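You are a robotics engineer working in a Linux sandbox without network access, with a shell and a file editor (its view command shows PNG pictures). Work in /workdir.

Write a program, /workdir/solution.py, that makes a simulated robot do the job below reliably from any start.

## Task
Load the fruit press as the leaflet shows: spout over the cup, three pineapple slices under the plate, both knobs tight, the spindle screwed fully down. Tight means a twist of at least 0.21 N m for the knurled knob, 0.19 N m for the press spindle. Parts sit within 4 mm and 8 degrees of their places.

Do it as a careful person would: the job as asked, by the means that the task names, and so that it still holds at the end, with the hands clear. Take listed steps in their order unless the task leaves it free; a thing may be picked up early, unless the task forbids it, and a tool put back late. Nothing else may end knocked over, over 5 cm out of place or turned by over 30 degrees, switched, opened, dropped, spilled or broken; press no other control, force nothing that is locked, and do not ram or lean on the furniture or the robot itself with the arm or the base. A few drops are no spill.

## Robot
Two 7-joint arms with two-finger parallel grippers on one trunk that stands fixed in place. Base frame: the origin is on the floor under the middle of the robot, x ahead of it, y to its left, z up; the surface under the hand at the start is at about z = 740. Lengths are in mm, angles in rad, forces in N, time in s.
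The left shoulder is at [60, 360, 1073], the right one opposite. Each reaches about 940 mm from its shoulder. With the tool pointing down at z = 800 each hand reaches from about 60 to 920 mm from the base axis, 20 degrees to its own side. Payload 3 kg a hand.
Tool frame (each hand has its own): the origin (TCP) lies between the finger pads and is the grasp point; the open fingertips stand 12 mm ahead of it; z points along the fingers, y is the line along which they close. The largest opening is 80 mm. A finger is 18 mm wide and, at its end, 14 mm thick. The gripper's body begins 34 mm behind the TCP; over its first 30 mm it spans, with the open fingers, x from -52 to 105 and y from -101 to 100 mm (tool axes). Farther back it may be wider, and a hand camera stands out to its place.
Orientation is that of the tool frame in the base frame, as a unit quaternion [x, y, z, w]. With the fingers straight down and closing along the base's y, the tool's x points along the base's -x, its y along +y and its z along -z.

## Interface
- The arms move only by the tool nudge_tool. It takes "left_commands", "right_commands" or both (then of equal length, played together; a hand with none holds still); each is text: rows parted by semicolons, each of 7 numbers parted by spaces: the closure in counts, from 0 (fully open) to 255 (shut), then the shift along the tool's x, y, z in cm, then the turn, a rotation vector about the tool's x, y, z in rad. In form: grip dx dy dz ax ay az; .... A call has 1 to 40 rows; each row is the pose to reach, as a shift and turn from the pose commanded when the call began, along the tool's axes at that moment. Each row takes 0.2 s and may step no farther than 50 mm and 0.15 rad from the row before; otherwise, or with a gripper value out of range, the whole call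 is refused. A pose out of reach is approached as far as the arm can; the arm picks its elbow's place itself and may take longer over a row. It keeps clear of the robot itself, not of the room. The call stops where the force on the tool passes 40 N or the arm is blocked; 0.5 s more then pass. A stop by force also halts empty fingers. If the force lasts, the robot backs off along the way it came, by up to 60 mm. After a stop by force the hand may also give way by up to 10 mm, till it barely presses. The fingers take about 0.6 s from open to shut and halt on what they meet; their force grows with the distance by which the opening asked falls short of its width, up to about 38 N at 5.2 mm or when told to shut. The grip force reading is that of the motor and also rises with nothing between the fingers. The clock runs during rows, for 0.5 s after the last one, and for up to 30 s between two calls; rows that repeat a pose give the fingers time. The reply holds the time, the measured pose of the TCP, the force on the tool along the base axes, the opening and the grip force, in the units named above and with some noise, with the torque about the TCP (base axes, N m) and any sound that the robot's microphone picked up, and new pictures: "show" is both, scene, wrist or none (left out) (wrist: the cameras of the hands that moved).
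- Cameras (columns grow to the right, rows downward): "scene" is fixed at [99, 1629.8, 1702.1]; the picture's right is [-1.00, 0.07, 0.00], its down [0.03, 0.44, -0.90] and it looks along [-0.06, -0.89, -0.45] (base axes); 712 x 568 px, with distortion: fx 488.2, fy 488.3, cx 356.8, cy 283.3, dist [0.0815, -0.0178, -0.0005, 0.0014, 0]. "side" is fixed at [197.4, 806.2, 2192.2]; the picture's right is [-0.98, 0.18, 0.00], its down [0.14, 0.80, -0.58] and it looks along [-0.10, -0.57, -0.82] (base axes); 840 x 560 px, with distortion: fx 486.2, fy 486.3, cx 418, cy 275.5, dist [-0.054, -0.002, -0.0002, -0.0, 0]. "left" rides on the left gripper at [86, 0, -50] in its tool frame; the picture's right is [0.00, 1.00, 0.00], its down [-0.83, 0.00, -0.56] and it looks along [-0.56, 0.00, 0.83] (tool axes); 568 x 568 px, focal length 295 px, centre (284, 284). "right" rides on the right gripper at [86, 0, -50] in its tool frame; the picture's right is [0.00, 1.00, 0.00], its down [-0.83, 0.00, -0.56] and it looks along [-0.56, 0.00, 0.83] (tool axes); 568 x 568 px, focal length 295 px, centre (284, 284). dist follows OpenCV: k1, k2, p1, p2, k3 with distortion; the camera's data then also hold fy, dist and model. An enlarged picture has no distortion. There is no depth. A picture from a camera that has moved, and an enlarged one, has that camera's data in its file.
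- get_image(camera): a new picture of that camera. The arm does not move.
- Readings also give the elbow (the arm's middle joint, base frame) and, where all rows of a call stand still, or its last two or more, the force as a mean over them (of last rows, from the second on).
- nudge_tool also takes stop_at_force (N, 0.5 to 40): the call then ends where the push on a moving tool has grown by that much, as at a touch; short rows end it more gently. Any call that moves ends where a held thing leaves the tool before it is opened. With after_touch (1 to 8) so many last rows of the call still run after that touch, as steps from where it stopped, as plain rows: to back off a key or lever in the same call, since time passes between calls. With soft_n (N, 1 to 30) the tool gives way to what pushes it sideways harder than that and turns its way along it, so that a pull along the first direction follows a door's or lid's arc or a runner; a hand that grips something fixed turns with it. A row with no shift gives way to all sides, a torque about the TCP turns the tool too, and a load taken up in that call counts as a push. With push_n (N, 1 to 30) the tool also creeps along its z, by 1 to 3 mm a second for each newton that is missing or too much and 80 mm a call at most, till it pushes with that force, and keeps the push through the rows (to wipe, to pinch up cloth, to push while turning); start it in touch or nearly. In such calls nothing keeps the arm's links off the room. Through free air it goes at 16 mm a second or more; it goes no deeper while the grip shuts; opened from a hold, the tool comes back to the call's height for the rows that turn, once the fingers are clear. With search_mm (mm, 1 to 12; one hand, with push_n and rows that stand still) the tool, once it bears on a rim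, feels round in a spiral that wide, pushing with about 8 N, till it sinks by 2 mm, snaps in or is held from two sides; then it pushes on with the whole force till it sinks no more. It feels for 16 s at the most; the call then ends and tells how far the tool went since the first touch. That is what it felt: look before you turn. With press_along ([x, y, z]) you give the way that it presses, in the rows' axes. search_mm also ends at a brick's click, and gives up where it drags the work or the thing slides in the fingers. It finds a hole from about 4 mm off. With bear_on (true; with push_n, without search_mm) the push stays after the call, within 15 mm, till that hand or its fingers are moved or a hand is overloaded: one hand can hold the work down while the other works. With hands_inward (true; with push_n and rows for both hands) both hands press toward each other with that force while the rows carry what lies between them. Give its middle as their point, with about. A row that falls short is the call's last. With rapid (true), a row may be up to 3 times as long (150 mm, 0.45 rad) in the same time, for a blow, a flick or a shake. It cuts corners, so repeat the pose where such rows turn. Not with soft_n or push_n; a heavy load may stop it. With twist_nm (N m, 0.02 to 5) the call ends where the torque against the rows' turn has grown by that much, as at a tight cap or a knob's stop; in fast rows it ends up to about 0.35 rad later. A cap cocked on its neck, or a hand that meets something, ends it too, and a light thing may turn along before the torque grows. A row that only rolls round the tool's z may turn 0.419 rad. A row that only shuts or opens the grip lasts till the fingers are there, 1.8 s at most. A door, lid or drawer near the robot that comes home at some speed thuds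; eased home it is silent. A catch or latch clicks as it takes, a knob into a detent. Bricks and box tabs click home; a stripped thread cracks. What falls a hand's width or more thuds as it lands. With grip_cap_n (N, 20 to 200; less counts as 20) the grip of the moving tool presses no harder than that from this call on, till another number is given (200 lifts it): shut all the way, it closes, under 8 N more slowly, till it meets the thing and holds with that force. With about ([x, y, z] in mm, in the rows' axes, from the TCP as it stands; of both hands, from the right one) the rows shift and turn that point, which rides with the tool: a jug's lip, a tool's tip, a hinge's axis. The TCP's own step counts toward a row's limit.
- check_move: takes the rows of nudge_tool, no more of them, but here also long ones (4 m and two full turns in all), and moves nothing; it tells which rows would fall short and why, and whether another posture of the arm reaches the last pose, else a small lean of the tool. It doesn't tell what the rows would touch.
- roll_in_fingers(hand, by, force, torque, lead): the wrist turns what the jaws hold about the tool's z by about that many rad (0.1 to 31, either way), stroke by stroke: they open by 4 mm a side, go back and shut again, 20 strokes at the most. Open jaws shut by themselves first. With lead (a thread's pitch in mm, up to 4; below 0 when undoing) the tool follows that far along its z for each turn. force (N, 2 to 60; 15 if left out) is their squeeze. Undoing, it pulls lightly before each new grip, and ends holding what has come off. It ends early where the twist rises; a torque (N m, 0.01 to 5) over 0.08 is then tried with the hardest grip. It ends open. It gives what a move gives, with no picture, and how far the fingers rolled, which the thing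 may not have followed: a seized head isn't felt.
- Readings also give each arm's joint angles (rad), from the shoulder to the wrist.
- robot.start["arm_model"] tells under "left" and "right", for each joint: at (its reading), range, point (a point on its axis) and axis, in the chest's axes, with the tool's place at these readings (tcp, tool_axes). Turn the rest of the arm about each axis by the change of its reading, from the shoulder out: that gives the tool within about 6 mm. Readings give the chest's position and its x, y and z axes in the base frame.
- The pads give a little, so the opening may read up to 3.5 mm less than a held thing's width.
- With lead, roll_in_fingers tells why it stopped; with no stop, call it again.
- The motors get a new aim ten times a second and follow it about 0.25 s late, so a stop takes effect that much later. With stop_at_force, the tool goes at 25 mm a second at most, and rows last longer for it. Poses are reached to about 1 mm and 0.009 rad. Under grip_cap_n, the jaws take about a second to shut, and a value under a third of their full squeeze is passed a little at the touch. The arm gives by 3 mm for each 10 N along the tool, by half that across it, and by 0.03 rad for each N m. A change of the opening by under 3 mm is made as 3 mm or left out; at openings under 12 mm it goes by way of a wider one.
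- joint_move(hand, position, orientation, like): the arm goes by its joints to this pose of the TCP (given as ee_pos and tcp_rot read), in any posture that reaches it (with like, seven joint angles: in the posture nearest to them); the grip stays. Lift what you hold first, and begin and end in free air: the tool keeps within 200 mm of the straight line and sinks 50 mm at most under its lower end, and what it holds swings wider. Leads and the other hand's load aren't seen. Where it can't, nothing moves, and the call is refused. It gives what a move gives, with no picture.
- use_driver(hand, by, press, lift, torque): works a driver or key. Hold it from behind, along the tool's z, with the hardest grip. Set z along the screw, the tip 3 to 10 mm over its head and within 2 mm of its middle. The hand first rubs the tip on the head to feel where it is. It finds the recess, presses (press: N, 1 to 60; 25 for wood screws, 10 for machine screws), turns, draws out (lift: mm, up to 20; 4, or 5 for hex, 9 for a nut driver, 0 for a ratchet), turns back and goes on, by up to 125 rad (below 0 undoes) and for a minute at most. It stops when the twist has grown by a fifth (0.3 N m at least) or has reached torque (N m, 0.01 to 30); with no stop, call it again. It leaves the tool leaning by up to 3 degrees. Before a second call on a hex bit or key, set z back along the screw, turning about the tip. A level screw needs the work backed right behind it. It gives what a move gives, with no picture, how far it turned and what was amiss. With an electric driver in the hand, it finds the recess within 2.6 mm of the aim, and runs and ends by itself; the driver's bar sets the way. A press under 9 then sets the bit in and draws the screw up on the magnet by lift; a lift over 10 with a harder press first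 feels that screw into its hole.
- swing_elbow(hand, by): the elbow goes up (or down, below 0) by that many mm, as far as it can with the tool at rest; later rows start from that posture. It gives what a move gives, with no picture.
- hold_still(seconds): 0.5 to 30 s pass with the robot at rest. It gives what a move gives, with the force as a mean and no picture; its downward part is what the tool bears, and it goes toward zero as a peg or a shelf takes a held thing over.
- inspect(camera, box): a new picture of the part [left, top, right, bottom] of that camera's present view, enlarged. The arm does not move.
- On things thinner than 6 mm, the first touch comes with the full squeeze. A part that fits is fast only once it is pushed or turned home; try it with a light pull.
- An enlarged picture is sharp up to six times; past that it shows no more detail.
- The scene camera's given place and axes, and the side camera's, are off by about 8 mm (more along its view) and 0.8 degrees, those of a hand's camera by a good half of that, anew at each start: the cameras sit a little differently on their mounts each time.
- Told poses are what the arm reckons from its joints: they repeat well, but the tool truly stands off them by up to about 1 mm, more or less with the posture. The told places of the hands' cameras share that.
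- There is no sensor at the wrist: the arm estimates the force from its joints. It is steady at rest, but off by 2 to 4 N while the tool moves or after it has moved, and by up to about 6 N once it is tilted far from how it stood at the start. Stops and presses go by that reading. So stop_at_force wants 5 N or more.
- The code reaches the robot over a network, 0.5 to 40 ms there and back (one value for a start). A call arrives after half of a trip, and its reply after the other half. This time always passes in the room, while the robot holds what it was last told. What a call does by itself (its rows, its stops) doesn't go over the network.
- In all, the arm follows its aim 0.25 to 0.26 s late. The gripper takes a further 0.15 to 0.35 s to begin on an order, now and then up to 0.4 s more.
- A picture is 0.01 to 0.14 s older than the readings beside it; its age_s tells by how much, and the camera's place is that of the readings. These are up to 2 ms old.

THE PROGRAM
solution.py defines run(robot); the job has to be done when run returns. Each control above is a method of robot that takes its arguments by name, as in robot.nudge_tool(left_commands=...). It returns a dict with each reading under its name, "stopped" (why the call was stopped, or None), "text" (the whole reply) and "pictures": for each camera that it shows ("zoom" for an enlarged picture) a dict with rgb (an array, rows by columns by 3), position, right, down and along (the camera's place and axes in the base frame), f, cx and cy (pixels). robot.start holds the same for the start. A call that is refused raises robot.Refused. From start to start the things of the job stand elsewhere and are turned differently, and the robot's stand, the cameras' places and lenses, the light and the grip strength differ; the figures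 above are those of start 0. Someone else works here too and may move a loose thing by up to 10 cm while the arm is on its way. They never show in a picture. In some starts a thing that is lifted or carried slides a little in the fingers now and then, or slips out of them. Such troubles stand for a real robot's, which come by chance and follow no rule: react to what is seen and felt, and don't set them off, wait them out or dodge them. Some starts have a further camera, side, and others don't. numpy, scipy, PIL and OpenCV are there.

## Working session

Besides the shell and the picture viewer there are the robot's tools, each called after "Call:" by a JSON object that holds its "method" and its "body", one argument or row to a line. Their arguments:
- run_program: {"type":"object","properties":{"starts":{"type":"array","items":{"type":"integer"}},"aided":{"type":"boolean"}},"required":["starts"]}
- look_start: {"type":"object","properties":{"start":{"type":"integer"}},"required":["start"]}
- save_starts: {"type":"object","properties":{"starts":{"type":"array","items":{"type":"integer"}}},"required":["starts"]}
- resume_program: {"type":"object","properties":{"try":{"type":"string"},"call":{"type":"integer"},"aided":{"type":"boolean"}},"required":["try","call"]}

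Start 0 reads:
time: 0.0
left_ee_pos: [464.9, 221.1, 1016.3]
left_tcp_rot: [-0.001, 1.0, -0.001, 0.001]
left_contact_force: [0.0, 0.0, 0.0]
left_torque: [0.0, 0.0, 0.0]
left_width: 79.9
left_finger_force: 0.1
left_joint angles: [0.185, -0.293, 0.143, 2.538, 0.054, 0.892, 0.29]
left_elbow: [45.0, 350.9, 1399.0]
right_ee_pos: [621.8, -244.2, 1005.7]
right_tcp_rot: [0.0, 1.0, 0.0, 0.0]
right_contact_force: [0.0, 0.0, 0.0]
right_torque: [0.0, 0.0, 0.0]
right_width: 79.9
right_finger_force: 0.1
right_joint angles: [0.122, 0.145, 0.084, 2.059, -0.016, 0.937, 0.213]
right_elbow: [185.9, -337.8, 1373.9]
chest position: [0.0, -0.1, 1073.0]
chest axes: [[1.0, 0.0004, 0.0], [-0.0004, 1.0, 0.0], [0.0, 0.0, 1.0]]
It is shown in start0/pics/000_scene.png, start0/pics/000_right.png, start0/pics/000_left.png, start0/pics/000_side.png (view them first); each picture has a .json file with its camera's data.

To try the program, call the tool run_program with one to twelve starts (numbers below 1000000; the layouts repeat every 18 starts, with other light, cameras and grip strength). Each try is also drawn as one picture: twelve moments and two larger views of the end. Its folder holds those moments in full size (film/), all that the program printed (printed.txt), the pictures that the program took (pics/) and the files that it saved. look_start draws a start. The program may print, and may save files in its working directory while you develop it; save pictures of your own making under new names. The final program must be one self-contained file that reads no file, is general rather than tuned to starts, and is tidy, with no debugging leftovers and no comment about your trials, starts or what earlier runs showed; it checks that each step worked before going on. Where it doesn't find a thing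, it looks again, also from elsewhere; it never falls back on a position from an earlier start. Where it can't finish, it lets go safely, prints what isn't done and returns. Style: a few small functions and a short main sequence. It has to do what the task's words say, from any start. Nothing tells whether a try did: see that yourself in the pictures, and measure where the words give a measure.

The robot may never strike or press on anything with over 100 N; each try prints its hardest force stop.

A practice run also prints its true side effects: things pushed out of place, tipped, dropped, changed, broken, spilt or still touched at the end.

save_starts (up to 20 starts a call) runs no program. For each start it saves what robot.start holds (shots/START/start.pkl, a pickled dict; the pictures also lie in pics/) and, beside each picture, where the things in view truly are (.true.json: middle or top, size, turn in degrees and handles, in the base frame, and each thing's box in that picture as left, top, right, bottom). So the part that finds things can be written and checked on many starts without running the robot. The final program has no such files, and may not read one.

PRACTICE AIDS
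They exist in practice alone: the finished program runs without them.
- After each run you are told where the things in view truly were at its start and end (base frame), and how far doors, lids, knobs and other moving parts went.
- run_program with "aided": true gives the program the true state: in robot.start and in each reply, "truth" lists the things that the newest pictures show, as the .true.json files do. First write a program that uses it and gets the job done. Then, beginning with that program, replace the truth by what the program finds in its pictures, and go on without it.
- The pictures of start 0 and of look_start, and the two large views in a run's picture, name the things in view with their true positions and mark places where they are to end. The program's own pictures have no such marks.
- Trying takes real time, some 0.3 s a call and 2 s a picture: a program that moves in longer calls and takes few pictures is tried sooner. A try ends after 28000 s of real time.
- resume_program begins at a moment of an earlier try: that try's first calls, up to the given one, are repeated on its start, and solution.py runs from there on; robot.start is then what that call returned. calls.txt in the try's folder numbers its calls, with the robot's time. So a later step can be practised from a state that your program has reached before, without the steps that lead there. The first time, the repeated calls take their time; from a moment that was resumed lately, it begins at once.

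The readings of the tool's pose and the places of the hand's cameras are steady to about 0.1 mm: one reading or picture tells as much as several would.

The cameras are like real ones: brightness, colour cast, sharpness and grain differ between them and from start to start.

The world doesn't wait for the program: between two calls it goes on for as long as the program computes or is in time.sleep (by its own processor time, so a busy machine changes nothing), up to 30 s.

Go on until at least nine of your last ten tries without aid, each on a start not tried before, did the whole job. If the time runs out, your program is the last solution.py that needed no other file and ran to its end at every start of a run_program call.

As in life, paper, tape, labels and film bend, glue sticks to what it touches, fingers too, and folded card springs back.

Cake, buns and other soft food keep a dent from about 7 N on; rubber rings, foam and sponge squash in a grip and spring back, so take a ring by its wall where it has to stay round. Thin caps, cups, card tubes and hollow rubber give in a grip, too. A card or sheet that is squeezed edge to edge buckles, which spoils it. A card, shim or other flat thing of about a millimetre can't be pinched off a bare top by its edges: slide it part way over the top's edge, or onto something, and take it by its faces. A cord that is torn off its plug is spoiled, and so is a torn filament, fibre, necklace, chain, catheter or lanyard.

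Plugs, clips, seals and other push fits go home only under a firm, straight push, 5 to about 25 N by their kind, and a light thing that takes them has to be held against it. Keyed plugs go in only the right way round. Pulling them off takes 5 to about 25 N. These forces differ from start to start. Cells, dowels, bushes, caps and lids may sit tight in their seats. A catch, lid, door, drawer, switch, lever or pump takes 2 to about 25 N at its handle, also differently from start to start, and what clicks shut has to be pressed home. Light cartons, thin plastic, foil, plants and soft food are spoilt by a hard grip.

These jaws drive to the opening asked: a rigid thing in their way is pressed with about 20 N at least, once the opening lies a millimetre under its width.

```bash
cd /workdir; ls -laR . | head -60; cat start0/pics/*.json
```

```text
.:
total 16
drwxr-xr-x  4 agent agent 4096 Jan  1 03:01 .
drwxr-xr-x 22 root  root  4096 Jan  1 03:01 ..
drwxr-xr-x  2 agent agent 4096 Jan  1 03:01 pics
drwxr-xr-x  3 agent agent 4096 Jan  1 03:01 start0

./pics:
total 8
drwxr-xr-x 2 agent agent 4096 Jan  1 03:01 .
drwxr-xr-x 4 agent agent 4096 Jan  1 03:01 ..

./start0:
total 12
drwxr-xr-x 3 agent agent 4096 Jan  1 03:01 .
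drwxr-xr-x 4 agent agent 4096 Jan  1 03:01 ..
drwxr-xr-x 2 agent agent 4096 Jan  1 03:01 pics

./start0/pics:
total 2344
drwxr-xr-x 2 agent agent   4096 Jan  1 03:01 .
drwxr-xr-x 3 agent agent   4096 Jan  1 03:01 ..
-rw-r--r-- 1 agent agent    194 Jan  1  1970 000_left.json
-rw-r--r-- 1 agent agent 381943 Jan  1  1970 000_left.png
-rw-r--r-- 1 agent agent    193 Jan  1  1970 000_right.json
-rw-r--r-- 1 agent agent 469329 Jan  1  1970 000_right.png
-rw-r--r-- 1 agent agent    275 Jan  1  1970 000_scene.json
-rw-r--r-- 1 agent agent 685088 Jan  1  1970 000_scene.png
-rw-r--r-- 1 agent agent    271 Jan  1  1970 000_side.json
-rw-r--r-- 1 agent agent 830832 Jan  1  1970 000_side.png
{"position": [378.9, 221.6, 1065.4], "right": [-0.0015, 1.0, -0.0004], "down": [0.8257, 0.0014, 0.5641], "along": [0.5641, 0.0005, -0.8257], "f": 295.4, "cx": 284.0, "cy": 284.0, "age_s": 0.027}{"position": [536.0, -244.5, 1055.6], "right": [-0.0005, 1.0, 0.0008], "down": [0.827, -0.0001, 0.5622], "along": [0.5622, 0.0008, -0.827], "f": 295.4, "cx": 284.0, "cy": 284.0, "age_s": 0.026}{"position": [99.0, 1629.8, 1702.1], "right": [-0.9975, 0.0701, 0.0], "down": [0.0312, 0.4443, -0.8954], "along": [-0.0628, -0.8932, -0.4454], "f": 488.2, "cx": 356.8, "cy": 283.3, "fy": 488.3, "dist": [0.0815, -0.0178, -0.0005, 0.0014, 0], "model": "radial", "age_s": 0.042}{"position": [197.4, 806.2, 2192.2], "right": [-0.9844, 0.1759, 0.0], "down": [0.1435, 0.803, -0.5785], "along": [-0.1018, -0.5695, -0.8157], "f": 486.2, "cx": 418.0, "cy": 275.5, "fy": 486.3, "dist": [-0.054, -0.002, -0.0002, -0.0, 0], "model": "radial", "age_s": 0.027}
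```

View /workdir/start0/pics/000_scene.png

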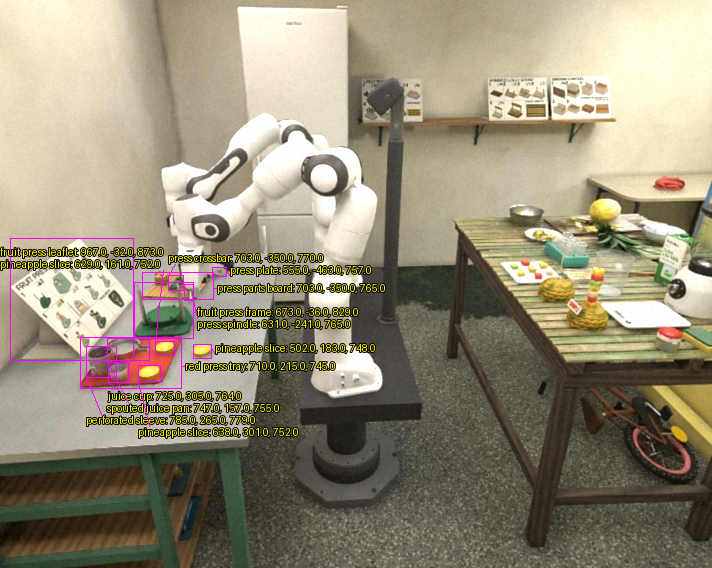

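View /workdir/start0/pics/000_right.png

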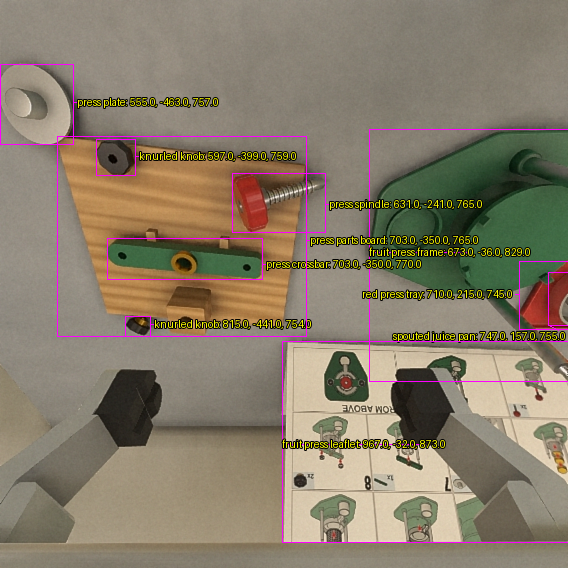

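View /workdir/start0/pics/000_left.png

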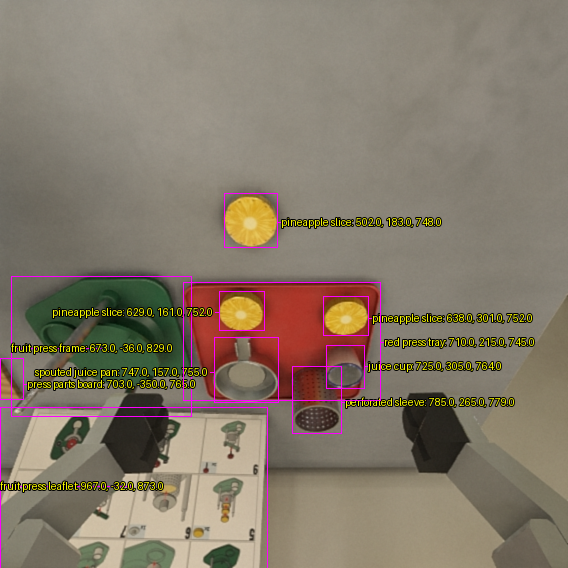

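View /workdir/start0/pics/000_side.png

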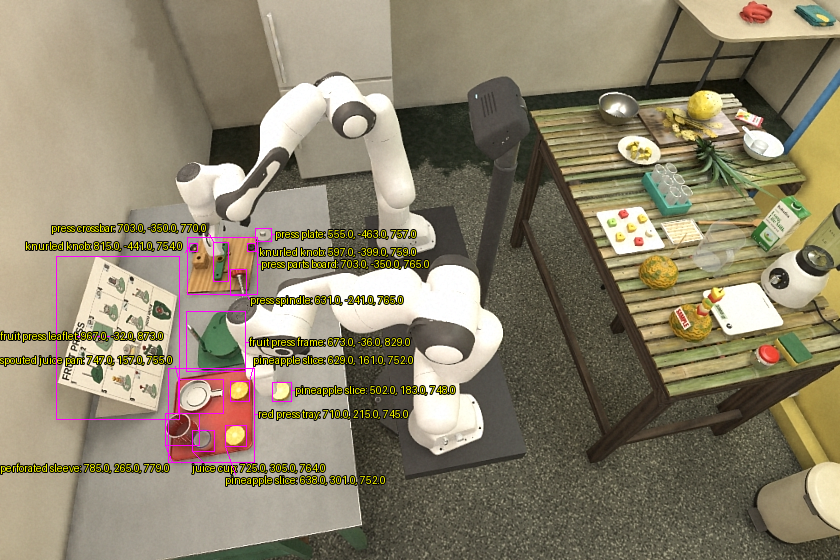

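Call:
{"method": "save_starts", "body": {
  "starts": [0,1,2,3,4,5,6,7,8,9,10,11,12,13,14,15,16,17]
}}

```text
shots/0: start.pkl, pics/000_scene.true.json, pics/000_right.true.json, pics/000_left.true.json, pics/000_side.true.json
shots/1: start.pkl, pics/000_scene.true.json, pics/000_right.true.json, pics/000_left.true.json, pics/000_side.true.json
shots/2: start.pkl, pics/000_scene.true.json, pics/000_right.true.json, pics/000_left.true.json, pics/000_side.true.json
shots/3: start.pkl, pics/000_scene.true.json, pics/000_right.true.json, pics/000_left.true.json, pics/000_side.true.json
shots/4: start.pkl, pics/000_scene.true.json, pics/000_right.true.json, pics/000_left.true.json, pics/000_side.true.json
shots/5: start.pkl, pics/000_scene.true.json, pics/000_right.true.json, pics/000_left.true.json, pics/000_side.true.json
shots/6: start.pkl, pics/000_scene.true.json, pics/000_right.true.json, pics/000_left.true.json, pics/000_side.true.json
shots/7: start.pkl, pics/000_scene.true.json, pics/000_right.true.json, pics/000_left.true.json, pics/000_side.true.json
shots/8: start.pkl, pics/000_scene.true.json, pics/000_right.true.json, pics/000_left.true.json, pics/000_side.true.json
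shots/9: start.pkl, pics/000_scene.true.json, pics/000_right.true.json, pics/000_left.true.json, pics/000_side.true.json
shots/10: start.pkl, pics/000_scene.true.json, pics/000_right.true.json, pics/000_left.true.json, pics/000_side.true.json
shots/11: start.pkl, pics/000_scene.true.json, pics/000_right.true.json, pics/000_left.true.json, pics/000_side.true.json
shots/12: start.pkl, pics/000_scene.true.json, pics/000_right.true.json, pics/000_left.true.json, pics/000_side.true.json
shots/13: start.pkl, pics/000_scene.true.json, pics/000_right.true.json, pics/000_left.true.json, pics/000_side.true.json
shots/14: start.pkl, pics/000_scene.true.json, pics/000_right.true.json, pics/000_left.true.json, pics/000_side.true.json
shots/15: start.pkl, pics/000_scene.true.json, pics/000_right.true.json, pics/000_left.true.json, pics/000_side.true.json
shots/16: start.pkl, pics/000_scene.true.json, pics/000_right.true.json, pics/000_left.true.json, pics/000_side.true.json
shots/17: start.pkl, pics/000_scene.true.json, pics/000_right.true.json, pics/000_left.true.json, pics/000_side.true.json
```

```bash
cd /workdir; nproc; free -g; python3 -V; pip list 2>/dev/null | head -50
```

```text
2
               total        used        free      shared  buff/cache   available
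Mem:               3           0           3           0           0           3
Swap:              0           0           0
Python 3.13.15
```

```bash
cd /workdir; ls shots/0 shots/0/pics; cat shots/0/pics/000_right.true.json; echo; cat shots/0/pics/000_left.true.json; echo; python3 -c "
import pickle,numpy,scipy,cv2,PIL
print(numpy.__version__,scipy.__version__,cv2.__version__)
s=pickle.load(open('shots/0/start.pkl','rb'))
for k,v in s.items():
    if k=='pictures':
        for c,p in v.items(): print(c,{a:(b.shape if a=='rgb' else b) for a,b in p.items()})
    else: print(k,repr(v))
"
```

```text
shots/0:
pics
start.pkl

shots/0/pics:
000_left.json
000_left.png
000_left.true.json
000_right.json
000_right.png
000_right.true.json
000_scene.json
000_scene.png
000_scene.true.json
000_side.json
000_side.png
000_side.true.json
{"time_s": 0.0, "things": [{"name": "fruit press frame", "centre": [673.0, -36.0, 829.0], "size": [190.0, 210.0, 178.0], "yaw": 1.0, "tilt": 0, "foot_top_z": [740.0, 918.0], "box": [369, 129, 568, 381]}, {"name": "juice cup", "centre": [725.0, 305.0, 764.0], "size": [52.0, 52.0, 40.0], "yaw": -90.0, "tilt": 0, "foot_top_z": [744.0, 784.0]}, {"name": "spouted juice pan", "centre": [747.0, 157.0, 755.0], "size": [100.0, 129.0, 22.0], "yaw": -90.0, "tilt": 0, "foot_top_z": [744.0, 766.0], "box": [548, 272, 568, 325]}, {"name": "perforated sleeve", "centre": [785.0, 265.0, 779.0], "size": [70.0, 70.0, 70.0], "yaw": -90.0, "tilt": 0, "foot_top_z": [744.0, 814.0]}, {"name": "pineapple slice", "centre": [638.0, 301.0, 752.0], "size": [58.0, 58.0, 17.0], "yaw": -90.0, "tilt": 0, "foot_top_z": [744.0, 761.0]}, {"name": "pineapple slice", "centre": [502.0, 183.0, 748.0], "size": [58.0, 58.0, 17.0], "yaw": -27.0, "tilt": 0, "foot_top_z": [740.0, 757.0]}, {"name":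 "pineapple slice", "centre": [629.0, 161.0, 752.0], "size": [58.0, 58.0, 17.0], "yaw": -163.0, "tilt": 0, "foot_top_z": [744.0, 761.0]}, {"name": "press plate", "centre": [555.0, -463.0, 757.0], "size": [62.0, 62.0, 23.0], "yaw": 93.0, "tilt": 11, "foot_top_z": [739.0, 775.0], "box": [0, 64, 73, 144]}, {"name": "press crossbar", "centre": [703.0, -350.0, 770.0], "size": [168.0, 28.0, 20.0], "yaw": -97.0, "tilt": 0, "foot_top_z": [760.0, 780.0], "box": [107, 238, 262, 279]}, {"name": "knurled knob", "centre": [815.0, -441.0, 754.0], "size": [30.0, 30.0, 18.0], "yaw": -20.0, "tilt": 53, "foot_top_z": [734.0, 773.0], "box": [125, 316, 150, 336]}, {"name": "knurled knob", "centre": [597.0, -399.0, 759.0], "size": [30.0, 30.0, 18.0], "yaw": 88.0, "tilt": 0, "foot_top_z": [750.0, 768.0], "box": [96, 139, 135, 175]}, {"name": "press spindle", "centre": [631.0, -241.0, 765.0], "size": [54.0, 54.0, 90.0], "yaw": 100.0, "tilt": 69, "foot_top_z": [724.0, 807.0], "box": [232, 173, 325, 232]}, {"name": "press parts board", "centre": [703.0, -350.0, 765.0], "size": [240.0, 220.0, 50.0], "yaw": -97.0, "tilt": 0, "foot_top_z": [740.0, 790.0], "box": [57, 136, 306, 336]}, {"name": "red press tray", "centre": [710.0, 215.0, 745.0], "size": [260.0, 240.0, 10.0], "yaw": -90.0, "tilt": 0, "foot_top_z": [740.0, 750.0], "box": [519, 261, 568, 329]}, {"name": "fruit press leaflet", "centre": [967.0, -32.0, 873.0], "size": [420.0, 193.0, 265.0], "yaw": -93.0, "tilt": 0, "foot_top_z": [740.0, 1005.0], "box": [282, 341, 568, 542]}]}
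{"time_s": 0.0, "things": [{"name": "fruit press frame", "centre": [673.0, -36.0, 829.0], "size": [190.0, 210.0, 178.0], "yaw": 1.0, "tilt": 0, "foot_top_z": [740.0, 918.0], "box": [11, 276, 191, 416]}, {"name": "juice cup", "centre": [725.0, 305.0, 764.0], "size": [52.0, 52.0, 40.0], "yaw": -90.0, "tilt": 0, "foot_top_z": [744.0, 784.0], "box": [326, 345, 364, 388]}, {"name": "spouted juice pan", "centre": [747.0, 157.0, 755.0], "size": [100.0, 129.0, 22.0], "yaw": -90.0, "tilt": 0, "foot_top_z": [744.0, 766.0], "box": [214, 337, 278, 402]}, {"name": "perforated sleeve", "centre": [785.0, 265.0, 779.0], "size": [70.0, 70.0, 70.0], "yaw": -90.0, "tilt": 0, "foot_top_z": [744.0, 814.0], "box": [292, 366, 341, 433]}, {"name": "pineapple slice", "centre": [638.0, 301.0, 752.0], "size": [58.0, 58.0, 17.0], "yaw": -90.0, "tilt": 0, "foot_top_z": [744.0, 761.0], "box": [323, 296, 368, 335]}, {"name": "pineapple slice", "centre": [502.0, 183.0, 748.0], "size": [58.0, 58.0, 17.0], "yaw": -27.0, "tilt": 0, "foot_top_z": [740.0, 757.0], "box": [224, 193, 277, 247]}, {"name": "pineapple slice", "centre": [629.0, 161.0, 752.0], "size": [58.0, 58.0, 17.0], "yaw": -163.0, "tilt": 0, "foot_top_z": [744.0, 761.0], "box": [219, 291, 264, 330]}, {"name": "press plate", "centre": [555.0, -463.0, 757.0], "size": [62.0, 62.0, 23.0], "yaw": 93.0, "tilt": 11, "foot_top_z": [739.0, 775.0]}, {"name": "press crossbar", "centre": [703.0, -350.0, 770.0], "size": [168.0, 28.0, 20.0], "yaw": -97.0, "tilt": 0, "foot_top_z": [760.0, 780.0]}, {"name": "knurled knob", "centre": [815.0, -441.0, 754.0], "size": [30.0, 30.0, 18.0], "yaw": -20.0, "tilt": 53, "foot_top_z": [734.0, 773.0]}, {"name": "knurled knob", "centre": [597.0, -399.0, 759.0], "size": [30.0, 30.0, 18.0], "yaw": 88.0, "tilt": 0, "foot_top_z":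 [750.0, 768.0]}, {"name": "press spindle", "centre": [631.0, -241.0, 765.0], "size": [54.0, 54.0, 90.0], "yaw": 100.0, "tilt": 69, "foot_top_z": [724.0, 807.0]}, {"name": "press parts board", "centre": [703.0, -350.0, 765.0], "size": [240.0, 220.0, 50.0], "yaw": -97.0, "tilt": 0, "foot_top_z": [740.0, 790.0], "box": [0, 358, 23, 399]}, {"name": "red press tray", "centre": [710.0, 215.0, 745.0], "size": [260.0, 240.0, 10.0], "yaw": -90.0, "tilt": 0, "foot_top_z": [740.0, 750.0], "box": [183, 282, 380, 400]}, {"name": "fruit press leaflet", "centre": [967.0, -32.0, 873.0], "size": [420.0, 193.0, 265.0], "yaw": -93.0, "tilt": 0, "foot_top_z": [740.0, 1005.0], "box": [0, 407, 267, 568]}]}
2.3.5 1.16.1 4.12.0
stopped None
text 'time: 0.0\nleft_ee_pos: [464.9, 221.1, 1016.3]\nleft_tcp_rot: [-0.001, 1.0, -0.001, 0.001]\nleft_contact_force: [0.0, 0.0, 0.0]\nleft_torque: [0.0, 0.0, 0.0]\nleft_width: 79.9\nleft_finger_force: 0.1\nleft_joint angles: [0.185, -0.293, 0.143, 2.538, 0.054, 0.892, 0.29]\nleft_elbow: [45.0, 350.9, 1399.0]\nright_ee_pos: [621.8, -244.2, 1005.7]\nright_tcp_rot: [0.0, 1.0, 0.0, 0.0]\nright_contact_force: [0.0, 0.0, 0.0]\nright_torque: [0.0, 0.0, 0.0]\nright_width: 79.9\nright_finger_force: 0.1\nright_joint angles: [0.122, 0.145, 0.084, 2.059, -0.016, 0.937, 0.213]\nright_elbow: [185.9, -337.8, 1373.9]\nchest position: [0.0, -0.1, 1073.0]\nchest axes: [[1.0, 0.0004, 0.0], [-0.0004, 1.0, 0.0], [0.0, 0.0, 1.0]]'
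time 0.0
left_ee_pos [464.9, 221.1, 1016.3]
left_tcp_rot [-0.001, 1.0, -0.001, 0.001]
left_contact_force [0.0, 0.0, 0.0]
left_torque [0.0, 0.0, 0.0]
left_width 79.9
left_finger_force 0.1
left_joint angles [0.185, -0.293, 0.143, 2.538, 0.054, 0.892, 0.29]
left_elbow [45.0, 350.9, 1399.0]
right_ee_pos [621.8, -244.2, 1005.7]
right_tcp_rot [0.0, 1.0, 0.0, 0.0]
right_contact_force [0.0, 0.0, 0.0]
right_torque [0.0, 0.0, 0.0]
right_width 79.9
right_finger_force 0.1
right_joint angles [0.122, 0.145, 0.084, 2.059, -0.016, 0.937, 0.213]
right_elbow [185.9, -337.8, 1373.9]
chest position [0.0, -0.1, 1073.0]
chest axes [[1.0, 0.0004, 0.0], [-0.0004, 1.0, 0.0], [0.0, 0.0, 1.0]]
scene {'position': array([  99. , 1629.8, 1702.1]), 'right': array([-0.9975,  0.0701,  0.    ]), 'down': array([ 0.0312,  0.4443, -0.8954]), 'along': array([-0.0628, -0.8932, -0.4454]), 'f': 488.2, 'cx': 356.8, 'cy': 283.3, 'fy': 488.3, 'dist': array([ 0.0815, -0.0178, -0.0005,  0.0014,  0.    ]), 'model': 'radial', 'age_s': 0.042, 'rgb': (568, 712, 3)}
right {'position': array([ 536. , -244.5, 1055.6]), 'right': array([-5.e-04,  1.e+00,  8.e-04]), 'down': array([ 8.270e-01, -1.000e-04,  5.622e-01]), 'along': array([ 5.622e-01,  8.000e-04, -8.270e-01]), 'f': 295.4, 'cx': 284.0, 'cy': 284.0, 'age_s': 0.026, 'rgb': (568, 568, 3)}
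left {'position': array([ 378.9,  221.6, 1065.4]), 'right': array([-1.5e-03,  1.0e+00, -4.0e-04]), 'down': array([0.8257, 0.0014, 0.5641]), 'along': array([ 5.641e-01,  5.000e-04, -8.257e-01]), 'f': 295.4, 'cx': 284.0, 'cy': 284.0, 'age_s': 0.027, 'rgb': (568, 568, 3)}
side {'position': array([ 197.4,  806.2, 2192.2]), 'right': array([-0.9844,  0.1759,  0.    ]), 'down': array([ 0.1435,  0.803 , -0.5785]), 'along': array([-0.1018, -0.5695, -0.8157]), 'f': 486.2, 'cx': 418.0, 'cy': 275.5, 'fy': 486.3, 'dist': array([-0.054 , -0.002 , -0.0002, -0.    ,  0.    ]), 'model': 'radial', 'age_s': 0.027, 'rgb': (560, 840, 3)}
arm_model {'left': {'at': [0.18588, -0.29287, 0.14294, 2.53753, 0.05358, 0.89221, 0.29042], 'range': [[-2.86234, 2.86234], [-1.72788, 1.72788], [-2.86234, 2.86234], [0.10472, 3.03687], [-2.86234, 2.86234], [-0.57596, 3.12414], [-3.64774, 2.07694]], 'point': [[60.0, 360.0, 0.0], [60.0, 360.0, 0.0], [-29.7, 376.9, 302.5], [45.0, 350.9, 326.1], [380.2, 246.4, 150.1], [380.2, 246.4, 150.1], [464.8, 221.1, 43.4]], 'axis': [[0.0, 0.0, -1.0], [0.1848, 0.9828, 0.0], [0.2837, -0.0533, -0.9574], [0.3169, 0.9476, 0.0411], [-0.7476, 0.2229, 0.6256], [0.2852, 0.9585, -0.0007], [-0.0023, 0.0014, 1.0]], 'slides': [False, False, False, False, False, False, False], 'tcp': [465.0, 221.0, -56.6], 'tool_axes': [[-1.0, -0.0012, -0.0022], [-0.0012, 1.0, -0.0014], [0.0023, -0.0014, -1.0]]}, 'right': {'at': [0.12252, 0.14573, 0.0829, 2.05966, -0.01484, 0.93689, 0.21345], 'range': [[-2.86234, 2.86234], [-1.72788, 1.72788], [-2.86234, 2.86234], [0.10472, 3.03687], [-2.86234, 2.86234], [-0.57596, 3.12414], [-3.64774, 2.07694]], 'point': [[60.0, -360.0, 0.0], [60.0, -360.0, 0.0], [105.5, -354.4, 312.7], [185.4, -337.7, 300.7], [535.8, -263.0, 139.7], [535.8, -263.0, 139.7], [621.8, -244.4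, 32.7]], 'axis': [[0.0, 0.0, 1.0], [-0.1221, 0.9925, 0.0], [0.1441, 0.0177, 0.9894], [-0.203, 0.9791, 0.012], [0.7874, 0.1706, -0.5924], [-0.2117, 0.9773, 0.0], [-0.0001, 0.0, -1.0]], 'slides': [False, False, False, False, False, False, False], 'tcp': [621.8, -244.4, -67.3], 'tool_axes': [[-1.0, 0.0001, 0.0001], [0.0001, 1.0, 0.0], [-0.0001, 0.0, -1.0]]}}
```

```bash
cd /workdir; cat > summ.py <<'E'
import json,glob,pickle,sys
for s in map(int,sys.argv[1:]):
    st=pickle.load(open(f'shots/{s}/start.pkl','rb'))
    print('==',s,list(st['pictures']),st['left_ee_pos'],st['right_ee_pos'],st['chest position'],st['chest axes'][0])
    T=json.load(open(f'shots/{s}/pics/000_scene.true.json'))['things']
    for t in T:
        print('  %-20s'%t['name'],t['centre'],t['size'],t['yaw'],t['tilt'],t['foot_top_z'],{k:v for k,v in t.items() if k not in('name','centre','size','yaw','tilt','foot_top_z','box')} or '')
E
python3 summ.py 1 2 3 4 5 6 7 8
```

```text
== 1 ['scene', 'right', 'left', 'side'] [538.7, 136.9, 1033.2] [516.7, -312.5, 1053.2] [-0.0, 0.1, 1073.1] [1.0, 0.0004, 0.0]
  fruit press frame    [648.0, -180.0, 829.0] [190.0, 210.0, 178.0] -90.0 0 [740.0, 918.0] 
  juice cup            [675.0, 155.0, 764.0] [52.0, 52.0, 40.0] -90.0 0 [744.0, 784.0] 
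  spouted juice pan    [697.0, 7.0, 755.0] [100.0, 129.0, 22.0] -90.0 0 [744.0, 766.0] 
  perforated sleeve    [735.0, 115.0, 779.0] [70.0, 70.0, 70.0] -90.0 0 [744.0, 814.0] 
  pineapple slice      [526.0, 223.0, 748.0] [58.0, 58.0, 17.0] -50.0 0 [740.0, 757.0] 
  pineapple slice      [412.0, 38.0, 748.0] [58.0, 58.0, 17.0] 127.0 0 [740.0, 757.0] 
  pineapple slice      [588.0, -21.0, 752.0] [58.0, 58.0, 17.0] 10.0 0 [744.0, 761.0] 
  press plate          [571.0, -614.0, 751.0] [62.0, 62.0, 23.0] -47.0 0 [740.0, 763.0] 
  press crossbar       [659.0, -458.0, 770.0] [168.0, 28.0, 20.0] -93.0 0 [760.0, 780.0] 
  knurled knob         [563.0, -362.0, 759.0] [30.0, 30.0, 18.0] -146.0 0 [750.0, 768.0] 
  knurled knob         [503.0, -511.0, 749.0] [30.0, 30.0, 18.0] 116.0 0 [740.0, 758.0] 
  press spindle        [760.0, -358.0, 764.0] [54.0, 54.0, 90.0] 45.0 67 [718.0, 810.0] 
  red press tray       [660.0, 65.0, 745.0] [260.0, 240.0, 10.0] -90.0 0 [740.0, 750.0] 
  press parts board    [659.0, -458.0, 765.0] [240.0, 220.0, 50.0] -93.0 0 [740.0, 790.0] 
== 2 ['scene', 'right', 'left', 'side'] [603.5, 138.3, 1040.4] [537.1, -271.0, 1070.7] [0.1, 0.0, 1072.9] [1.0, 0.0004, 0.0]
  fruit press frame    [642.0, -113.0, 829.0] [190.0, 210.0, 178.0] -92.0 0 [740.0, 918.0] 
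  juice cup            [736.0, 322.0, 760.0] [52.0, 52.0, 40.0] 62.0 0 [740.0, 780.0] 
  spouted juice pan    [698.0, 93.0, 755.0] [100.0, 129.0, 22.0] -92.0 0 [744.0, 766.0] 
  perforated sleeve    [739.0, 200.0, 779.0] [70.0, 70.0, 70.0] -92.0 0 [744.0, 814.0] 
  pineapple slice      [593.0, 241.0, 752.0] [58.0, 58.0, 17.0] -92.0 0 [744.0, 761.0] 
  pineapple slice      [518.0, 276.0, 748.0] [58.0, 58.0, 17.0] -103.0 0 [740.0, 757.0] 
  pineapple slice      [587.0, 69.0, 752.0] [58.0, 58.0, 17.0] 8.0 0 [744.0, 761.0] 
  press plate          [510.0, -442.0, 751.0] [62.0, 62.0, 23.0] 168.0 0 [740.0, 763.0] 
  press crossbar       [652.0, -366.0, 770.0] [168.0, 28.0, 20.0] -82.0 0 [760.0, 780.0] 
  knurled knob         [738.0, -493.0, 754.0] [30.0, 30.0, 18.0] 17.0 90 [734.0, 774.0] 
  knurled knob         [591.0, -396.0, 759.0] [30.0, 30.0, 18.0] -16.0 0 [750.0, 768.0] 
  press spindle        [746.0, -390.0, 762.0] [54.0, 54.0, 90.0] 111.0 80 [718.0, 806.0] 
  red press tray       [662.0, 152.0, 745.0] [260.0, 240.0, 10.0] -92.0 0 [740.0, 750.0] 
  press parts board    [652.0, -366.0, 765.0] [240.0, 220.0, 50.0] -82.0 0 [740.0, 790.0] 
  fruit press leaflet  [919.0, -65.0, 873.0] [420.0, 193.0, 265.0] -92.0 0 [740.0, 1005.0] 
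== 3 ['scene', 'right', 'left', 'side'] [520.9, 205.8, 1063.5] [583.2, -229.4, 1069.1] [-0.1, 0.2, 1073.2] [1.0, 0.0004, 0.0]
  fruit press frame    [670.0, -56.0, 829.0] [190.0, 210.0, 178.0] -89.0 0 [740.0, 918.0] 
  juice cup            [697.0, 383.0, 760.0] [52.0, 52.0, 40.0] -47.0 0 [740.0, 780.0] 
  spouted juice pan    [697.0, 157.0, 755.0] [100.0, 129.0, 22.0] -90.0 0 [744.0, 766.0] 
  perforated sleeve    [735.0, 265.0, 779.0] [70.0, 70.0, 70.0] -90.0 0 [744.0, 814.0] 
  pineapple slice      [525.0, 375.0, 748.0] [58.0, 58.0, 17.0] 171.0 0 [740.0, 757.0] 
  pineapple slice      [448.0, 231.0, 748.0] [58.0, 58.0, 17.0] 8.0 0 [740.0, 757.0] 
  pineapple slice      [573.0, 127.0, 752.0] [58.0, 58.0, 17.0] -24.0 0 [744.0, 761.0] 
  press plate          [503.0, -438.0, 751.0] [62.0, 62.0, 23.0] 92.0 0 [740.0, 763.0] 
  press crossbar       [654.0, -302.0, 770.0] [168.0, 28.0, 20.0] -89.0 0 [760.0, 780.0] 
  knurled knob         [566.0, -197.0, 759.0] [30.0, 30.0, 18.0] -83.0 0 [750.0, 768.0] 
  knurled knob         [576.0, -354.0, 759.0] [30.0, 30.0, 18.0] -124.0 0 [750.0, 768.0] 
  press spindle        [602.0, -262.0, 767.0] [54.0, 54.0, 90.0] 32.0 72 [727.0, 807.0] 
  press parts board    [654.0, -302.0, 765.0] [240.0, 220.0, 50.0] -89.0 0 [740.0, 790.0] 
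  red press tray       [660.0, 215.0, 745.0] [260.0, 240.0, 10.0] -90.0 0 [740.0, 750.0] 
== 4 ['scene', 'right', 'left', 'side'] [480.6, 190.4, 1084.2] [579.3, -231.5, 1092.0] [-0.1, -0.1, 1073.0] [1.0, 0.0004, 0.0]
  fruit press frame    [598.0, -50.0, 829.0] [190.0, 210.0, 178.0] -91.0 0 [740.0, 918.0] 
  juice cup            [721.0, 377.0, 760.0] [52.0, 52.0, 40.0] 75.0 0 [740.0, 780.0] 
  spouted juice pan    [662.0, 140.0, 755.0] [100.0, 129.0, 22.0] -89.0 0 [744.0, 766.0] 
  perforated sleeve    [697.0, 248.0, 779.0] [70.0, 70.0, 70.0] -89.0 0 [744.0, 814.0] 
  pineapple slice      [549.0, 281.0, 752.0] [58.0, 58.0, 17.0] -89.0 0 [744.0, 761.0] 
  pineapple slice      [392.0, 233.0, 748.0] [58.0, 58.0, 17.0] 16.0 0 [740.0, 757.0] 
  pineapple slice      [553.0, 109.0, 752.0] [58.0, 58.0, 17.0] 11.0 0 [744.0, 761.0] 
  press plate          [460.0, -340.0, 757.0] [62.0, 62.0, 23.0] 38.0 10 [738.0, 776.0] 
  press crossbar       [596.0, -314.0, 770.0] [168.0, 28.0, 20.0] -86.0 0 [760.0, 780.0] 
  knurled knob         [721.0, -321.0, 749.0] [30.0, 30.0, 18.0] 27.0 0 [740.0, 758.0] 
  knurled knob         [471.0, -441.0, 754.0] [30.0, 30.0, 18.0] -80.0 90 [734.0, 774.0] 
  press spindle        [672.0, -234.0, 767.0] [54.0, 54.0, 90.0] -118.0 72 [728.0, 807.0] 
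  press parts board    [596.0, -314.0, 765.0] [240.0, 220.0, 50.0] -86.0 0 [740.0, 790.0] 
  red press tray       [623.0, 197.0, 745.0] [260.0, 240.0, 10.0] -89.0 0 [740.0, 750.0] 
  fruit press leaflet  [859.0, -120.0, 873.0] [420.0, 193.0, 265.0] -90.0 0 [740.0, 1005.0] 
== 5 ['scene', 'right', 'left', 'side'] [511.3, 90.3, 1054.2] [486.7, -318.3, 1015.3] [-0.1, -0.1, 1073.1] [1.0, 0.0004, 0.0]
  fruit press frame    [601.0, -215.0, 829.0] [190.0, 210.0, 178.0] -93.0 0 [740.0, 918.0] 
  juice cup            [603.0, 140.0, 764.0] [52.0, 52.0, 40.0] 179.0 0 [744.0, 784.0] 
  spouted juice pan    [646.0, -17.0, 755.0] [100.0, 129.0, 22.0] -94.0 0 [744.0, 766.0] 
  perforated sleeve    [692.0, 88.0, 779.0] [70.0, 70.0, 70.0] -94.0 0 [744.0, 814.0] 
  pineapple slice      [502.0, 232.0, 748.0] [58.0, 58.0, 17.0] -31.0 0 [740.0, 757.0] 
  pineapple slice      [541.0, 49.0, 752.0] [58.0, 58.0, 17.0] -44.0 0 [744.0, 761.0] 
  pineapple slice      [535.0, -37.0, 752.0] [58.0, 58.0, 17.0] 6.0 0 [744.0, 761.0] 
  press plate          [470.0, -518.0, 757.0] [62.0, 62.0, 23.0] -88.0 10 [740.0, 774.0] 
  press crossbar       [607.0, -470.0, 770.0] [168.0, 28.0, 20.0] -89.0 0 [760.0, 780.0] 
  knurled knob         [725.0, -379.0, 753.0] [30.0, 30.0, 18.0] 144.0 55 [732.0, 775.0] 
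  knurled knob         [556.0, -585.0, 759.0] [30.0, 30.0, 18.0] -127.0 0 [750.0, 768.0] 
  press spindle        [701.0, -537.0, 767.0] [54.0, 54.0, 90.0] 63.0 72 [727.0, 807.0] 
  red press tray       [613.0, 43.0, 745.0] [260.0, 240.0, 10.0] -94.0 0 [740.0, 750.0] 
  press parts board    [607.0, -470.0, 765.0] [240.0, 220.0, 50.0] -89.0 0 [740.0, 790.0] 
  fruit press leaflet  [876.0, -199.0, 873.0] [420.0, 193.0, 265.0] -90.0 0 [740.0, 1005.0] 
== 6 ['scene', 'right', 'left', 'side'] [537.6, 216.8, 1027.4] [627.9, -236.5, 1004.9] [-0.1, 0.1, 1073.1] [1.0, 0.0004, 0.0]
  fruit press frame    [717.0, -3.0, 829.0] [190.0, 210.0, 178.0] 174.0 0 [740.0, 918.0] 
  juice cup            [703.0, 332.0, 764.0] [52.0, 52.0, 40.0] -157.0 0 [744.0, 784.0] 
  spouted juice pan    [756.0, 204.0, 755.0] [100.0, 129.0, 22.0] -91.0 0 [744.0, 766.0] 
  perforated sleeve    [770.0, 435.0, 775.0] [70.0, 70.0, 70.0] 59.0 0 [740.0, 810.0] 
  pineapple slice      [546.0, 274.0, 748.0] [58.0, 58.0, 17.0] -171.0 0 [740.0, 757.0] 
  pineapple slice      [545.0, 397.0, 748.0] [58.0, 58.0, 17.0] -158.0 0 [740.0, 757.0] 
  pineapple slice      [633.0, 171.0, 752.0] [58.0, 58.0, 17.0] 143.0 0 [744.0, 761.0] 
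  press plate          [609.0, -287.0, 761.0] [62.0, 62.0, 23.0] 87.0 0 [750.0, 773.0] 
  press crossbar       [700.0, -255.0, 770.0] [168.0, 28.0, 20.0] -90.0 0 [760.0, 780.0] 
  knurled knob         [784.0, -327.0, 759.0] [30.0, 30.0, 18.0] -142.0 0 [750.0, 768.0] 
  knurled knob         [675.0, -385.0, 751.0] [30.0, 30.0, 18.0] 49.0 12 [737.0, 764.0] 
  press spindle        [807.0, -220.0, 762.0] [54.0, 54.0, 90.0] -81.0 65 [714.0, 811.0] 
  press parts board    [700.0, -255.0, 765.0] [240.0, 220.0, 50.0] -90.0 0 [740.0, 790.0] 
  red press tray       [720.0, 263.0, 745.0] [260.0, 240.0, 10.0] -91.0 0 [740.0, 750.0] 
== 7 ['scene', 'right', 'left', 'side'] [506.6, 150.5, 1031.3] [607.6, -302.8, 1055.0] [0.0, 0.0, 1072.9] [1.0, 0.0004, 0.0]
  fruit press frame    [632.0, -151.0, 829.0] [190.0, 210.0, 178.0] 90.0 0 [740.0, 918.0] 
  juice cup            [682.0, 189.0, 764.0] [52.0, 52.0, 40.0] -89.0 0 [744.0, 784.0] 
  spouted juice pan    [707.0, 41.0, 755.0] [100.0, 129.0, 22.0] -89.0 0 [744.0, 766.0] 
  perforated sleeve    [743.0, 150.0, 779.0] [70.0, 70.0, 70.0] -89.0 0 [744.0, 814.0] 
  pineapple slice      [439.0, 136.0, 748.0] [58.0, 58.0, 17.0] 165.0 0 [740.0, 757.0] 
  pineapple slice      [596.0, 98.0, 752.0] [58.0, 58.0, 17.0] -39.0 0 [744.0, 761.0] 
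  pineapple slice      [597.0, 12.0, 752.0] [58.0, 58.0, 17.0] 11.0 0 [744.0, 761.0] 
  press plate          [573.0, -398.0, 761.0] [62.0, 62.0, 23.0] 131.0 0 [750.0, 773.0] 
  press crossbar       [664.0, -403.0, 770.0] [168.0, 28.0, 20.0] -93.0 0 [760.0, 780.0] 
  knurled knob         [755.0, -333.0, 759.0] [30.0, 30.0, 18.0] -55.0 0 [750.0, 768.0] 
  knurled knob         [568.0, -541.0, 749.0] [30.0, 30.0, 18.0] -28.0 0 [740.0, 758.0] 
  press spindle        [795.0, -454.0, 762.0] [54.0, 54.0, 90.0] 24.0 65 [719.0, 806.0] 
  press parts board    [664.0, -403.0, 765.0] [240.0, 220.0, 50.0] -93.0 0 [740.0, 790.0] 
  red press tray       [668.0, 99.0, 745.0] [260.0, 240.0, 10.0] -89.0 0 [740.0, 750.0] 
  fruit press leaflet  [912.0, -140.0, 873.0] [420.0, 193.0, 265.0] -92.0 0 [740.0, 1005.0] 
== 8 ['scene', 'right', 'left', 'side'] [607.7, 328.8, 1050.9] [565.1, -226.3, 1094.8] [0.1, -0.0, 1073.1] [1.0, 0.0004, 0.0]
  fruit press frame    [600.0, -50.0, 829.0] [190.0, 210.0, 178.0] -90.0 0 [740.0, 918.0] 
  juice cup            [681.0, 295.0, 764.0] [52.0, 52.0, 40.0] -43.0 0 [744.0, 784.0] 
  spouted juice pan    [647.0, 157.0, 755.0] [100.0, 129.0, 22.0] -90.0 0 [744.0, 766.0] 
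  perforated sleeve    [672.0, 384.0, 775.0] [70.0, 70.0, 70.0] -87.0 0 [740.0, 810.0] 
  pineapple slice      [557.0, 292.0, 752.0] [58.0, 58.0, 17.0] -157.0 0 [744.0, 761.0] 
  pineapple slice      [366.0, 317.0, 748.0] [58.0, 58.0, 17.0] -103.0 0 [740.0, 757.0] 
  pineapple slice      [538.0, 129.0, 752.0] [58.0, 58.0, 17.0] 10.0 0 [744.0, 761.0] 
  press plate          [532.0, -451.0, 757.0] [62.0, 62.0, 23.0] -123.0 11 [737.0, 776.0] 
  press crossbar       [596.0, -309.0, 770.0] [168.0, 28.0, 20.0] -92.0 0 [760.0, 780.0] 
  knurled knob         [720.0, -191.0, 751.0] [30.0, 30.0, 18.0] -62.0 13 [737.0, 764.0] 
  knurled knob         [433.0, -400.0, 749.0] [30.0, 30.0, 18.0] 178.0 0 [740.0, 758.0] 
  press spindle        [544.0, -205.0, 765.0] [54.0, 54.0, 90.0] 88.0 68 [723.0, 806.0] 
  red press tray       [610.0, 215.0, 745.0] [260.0, 240.0, 10.0] -90.0 0 [740.0, 750.0] 
  press parts board    [596.0, -309.0, 765.0] [240.0, 220.0, 50.0] -92.0 0 [740.0, 790.0] 
  fruit press leaflet  [871.0, -66.0, 873.0] [420.0, 193.0, 265.0] -91.0 0 [740.0, 1005.0] 
```

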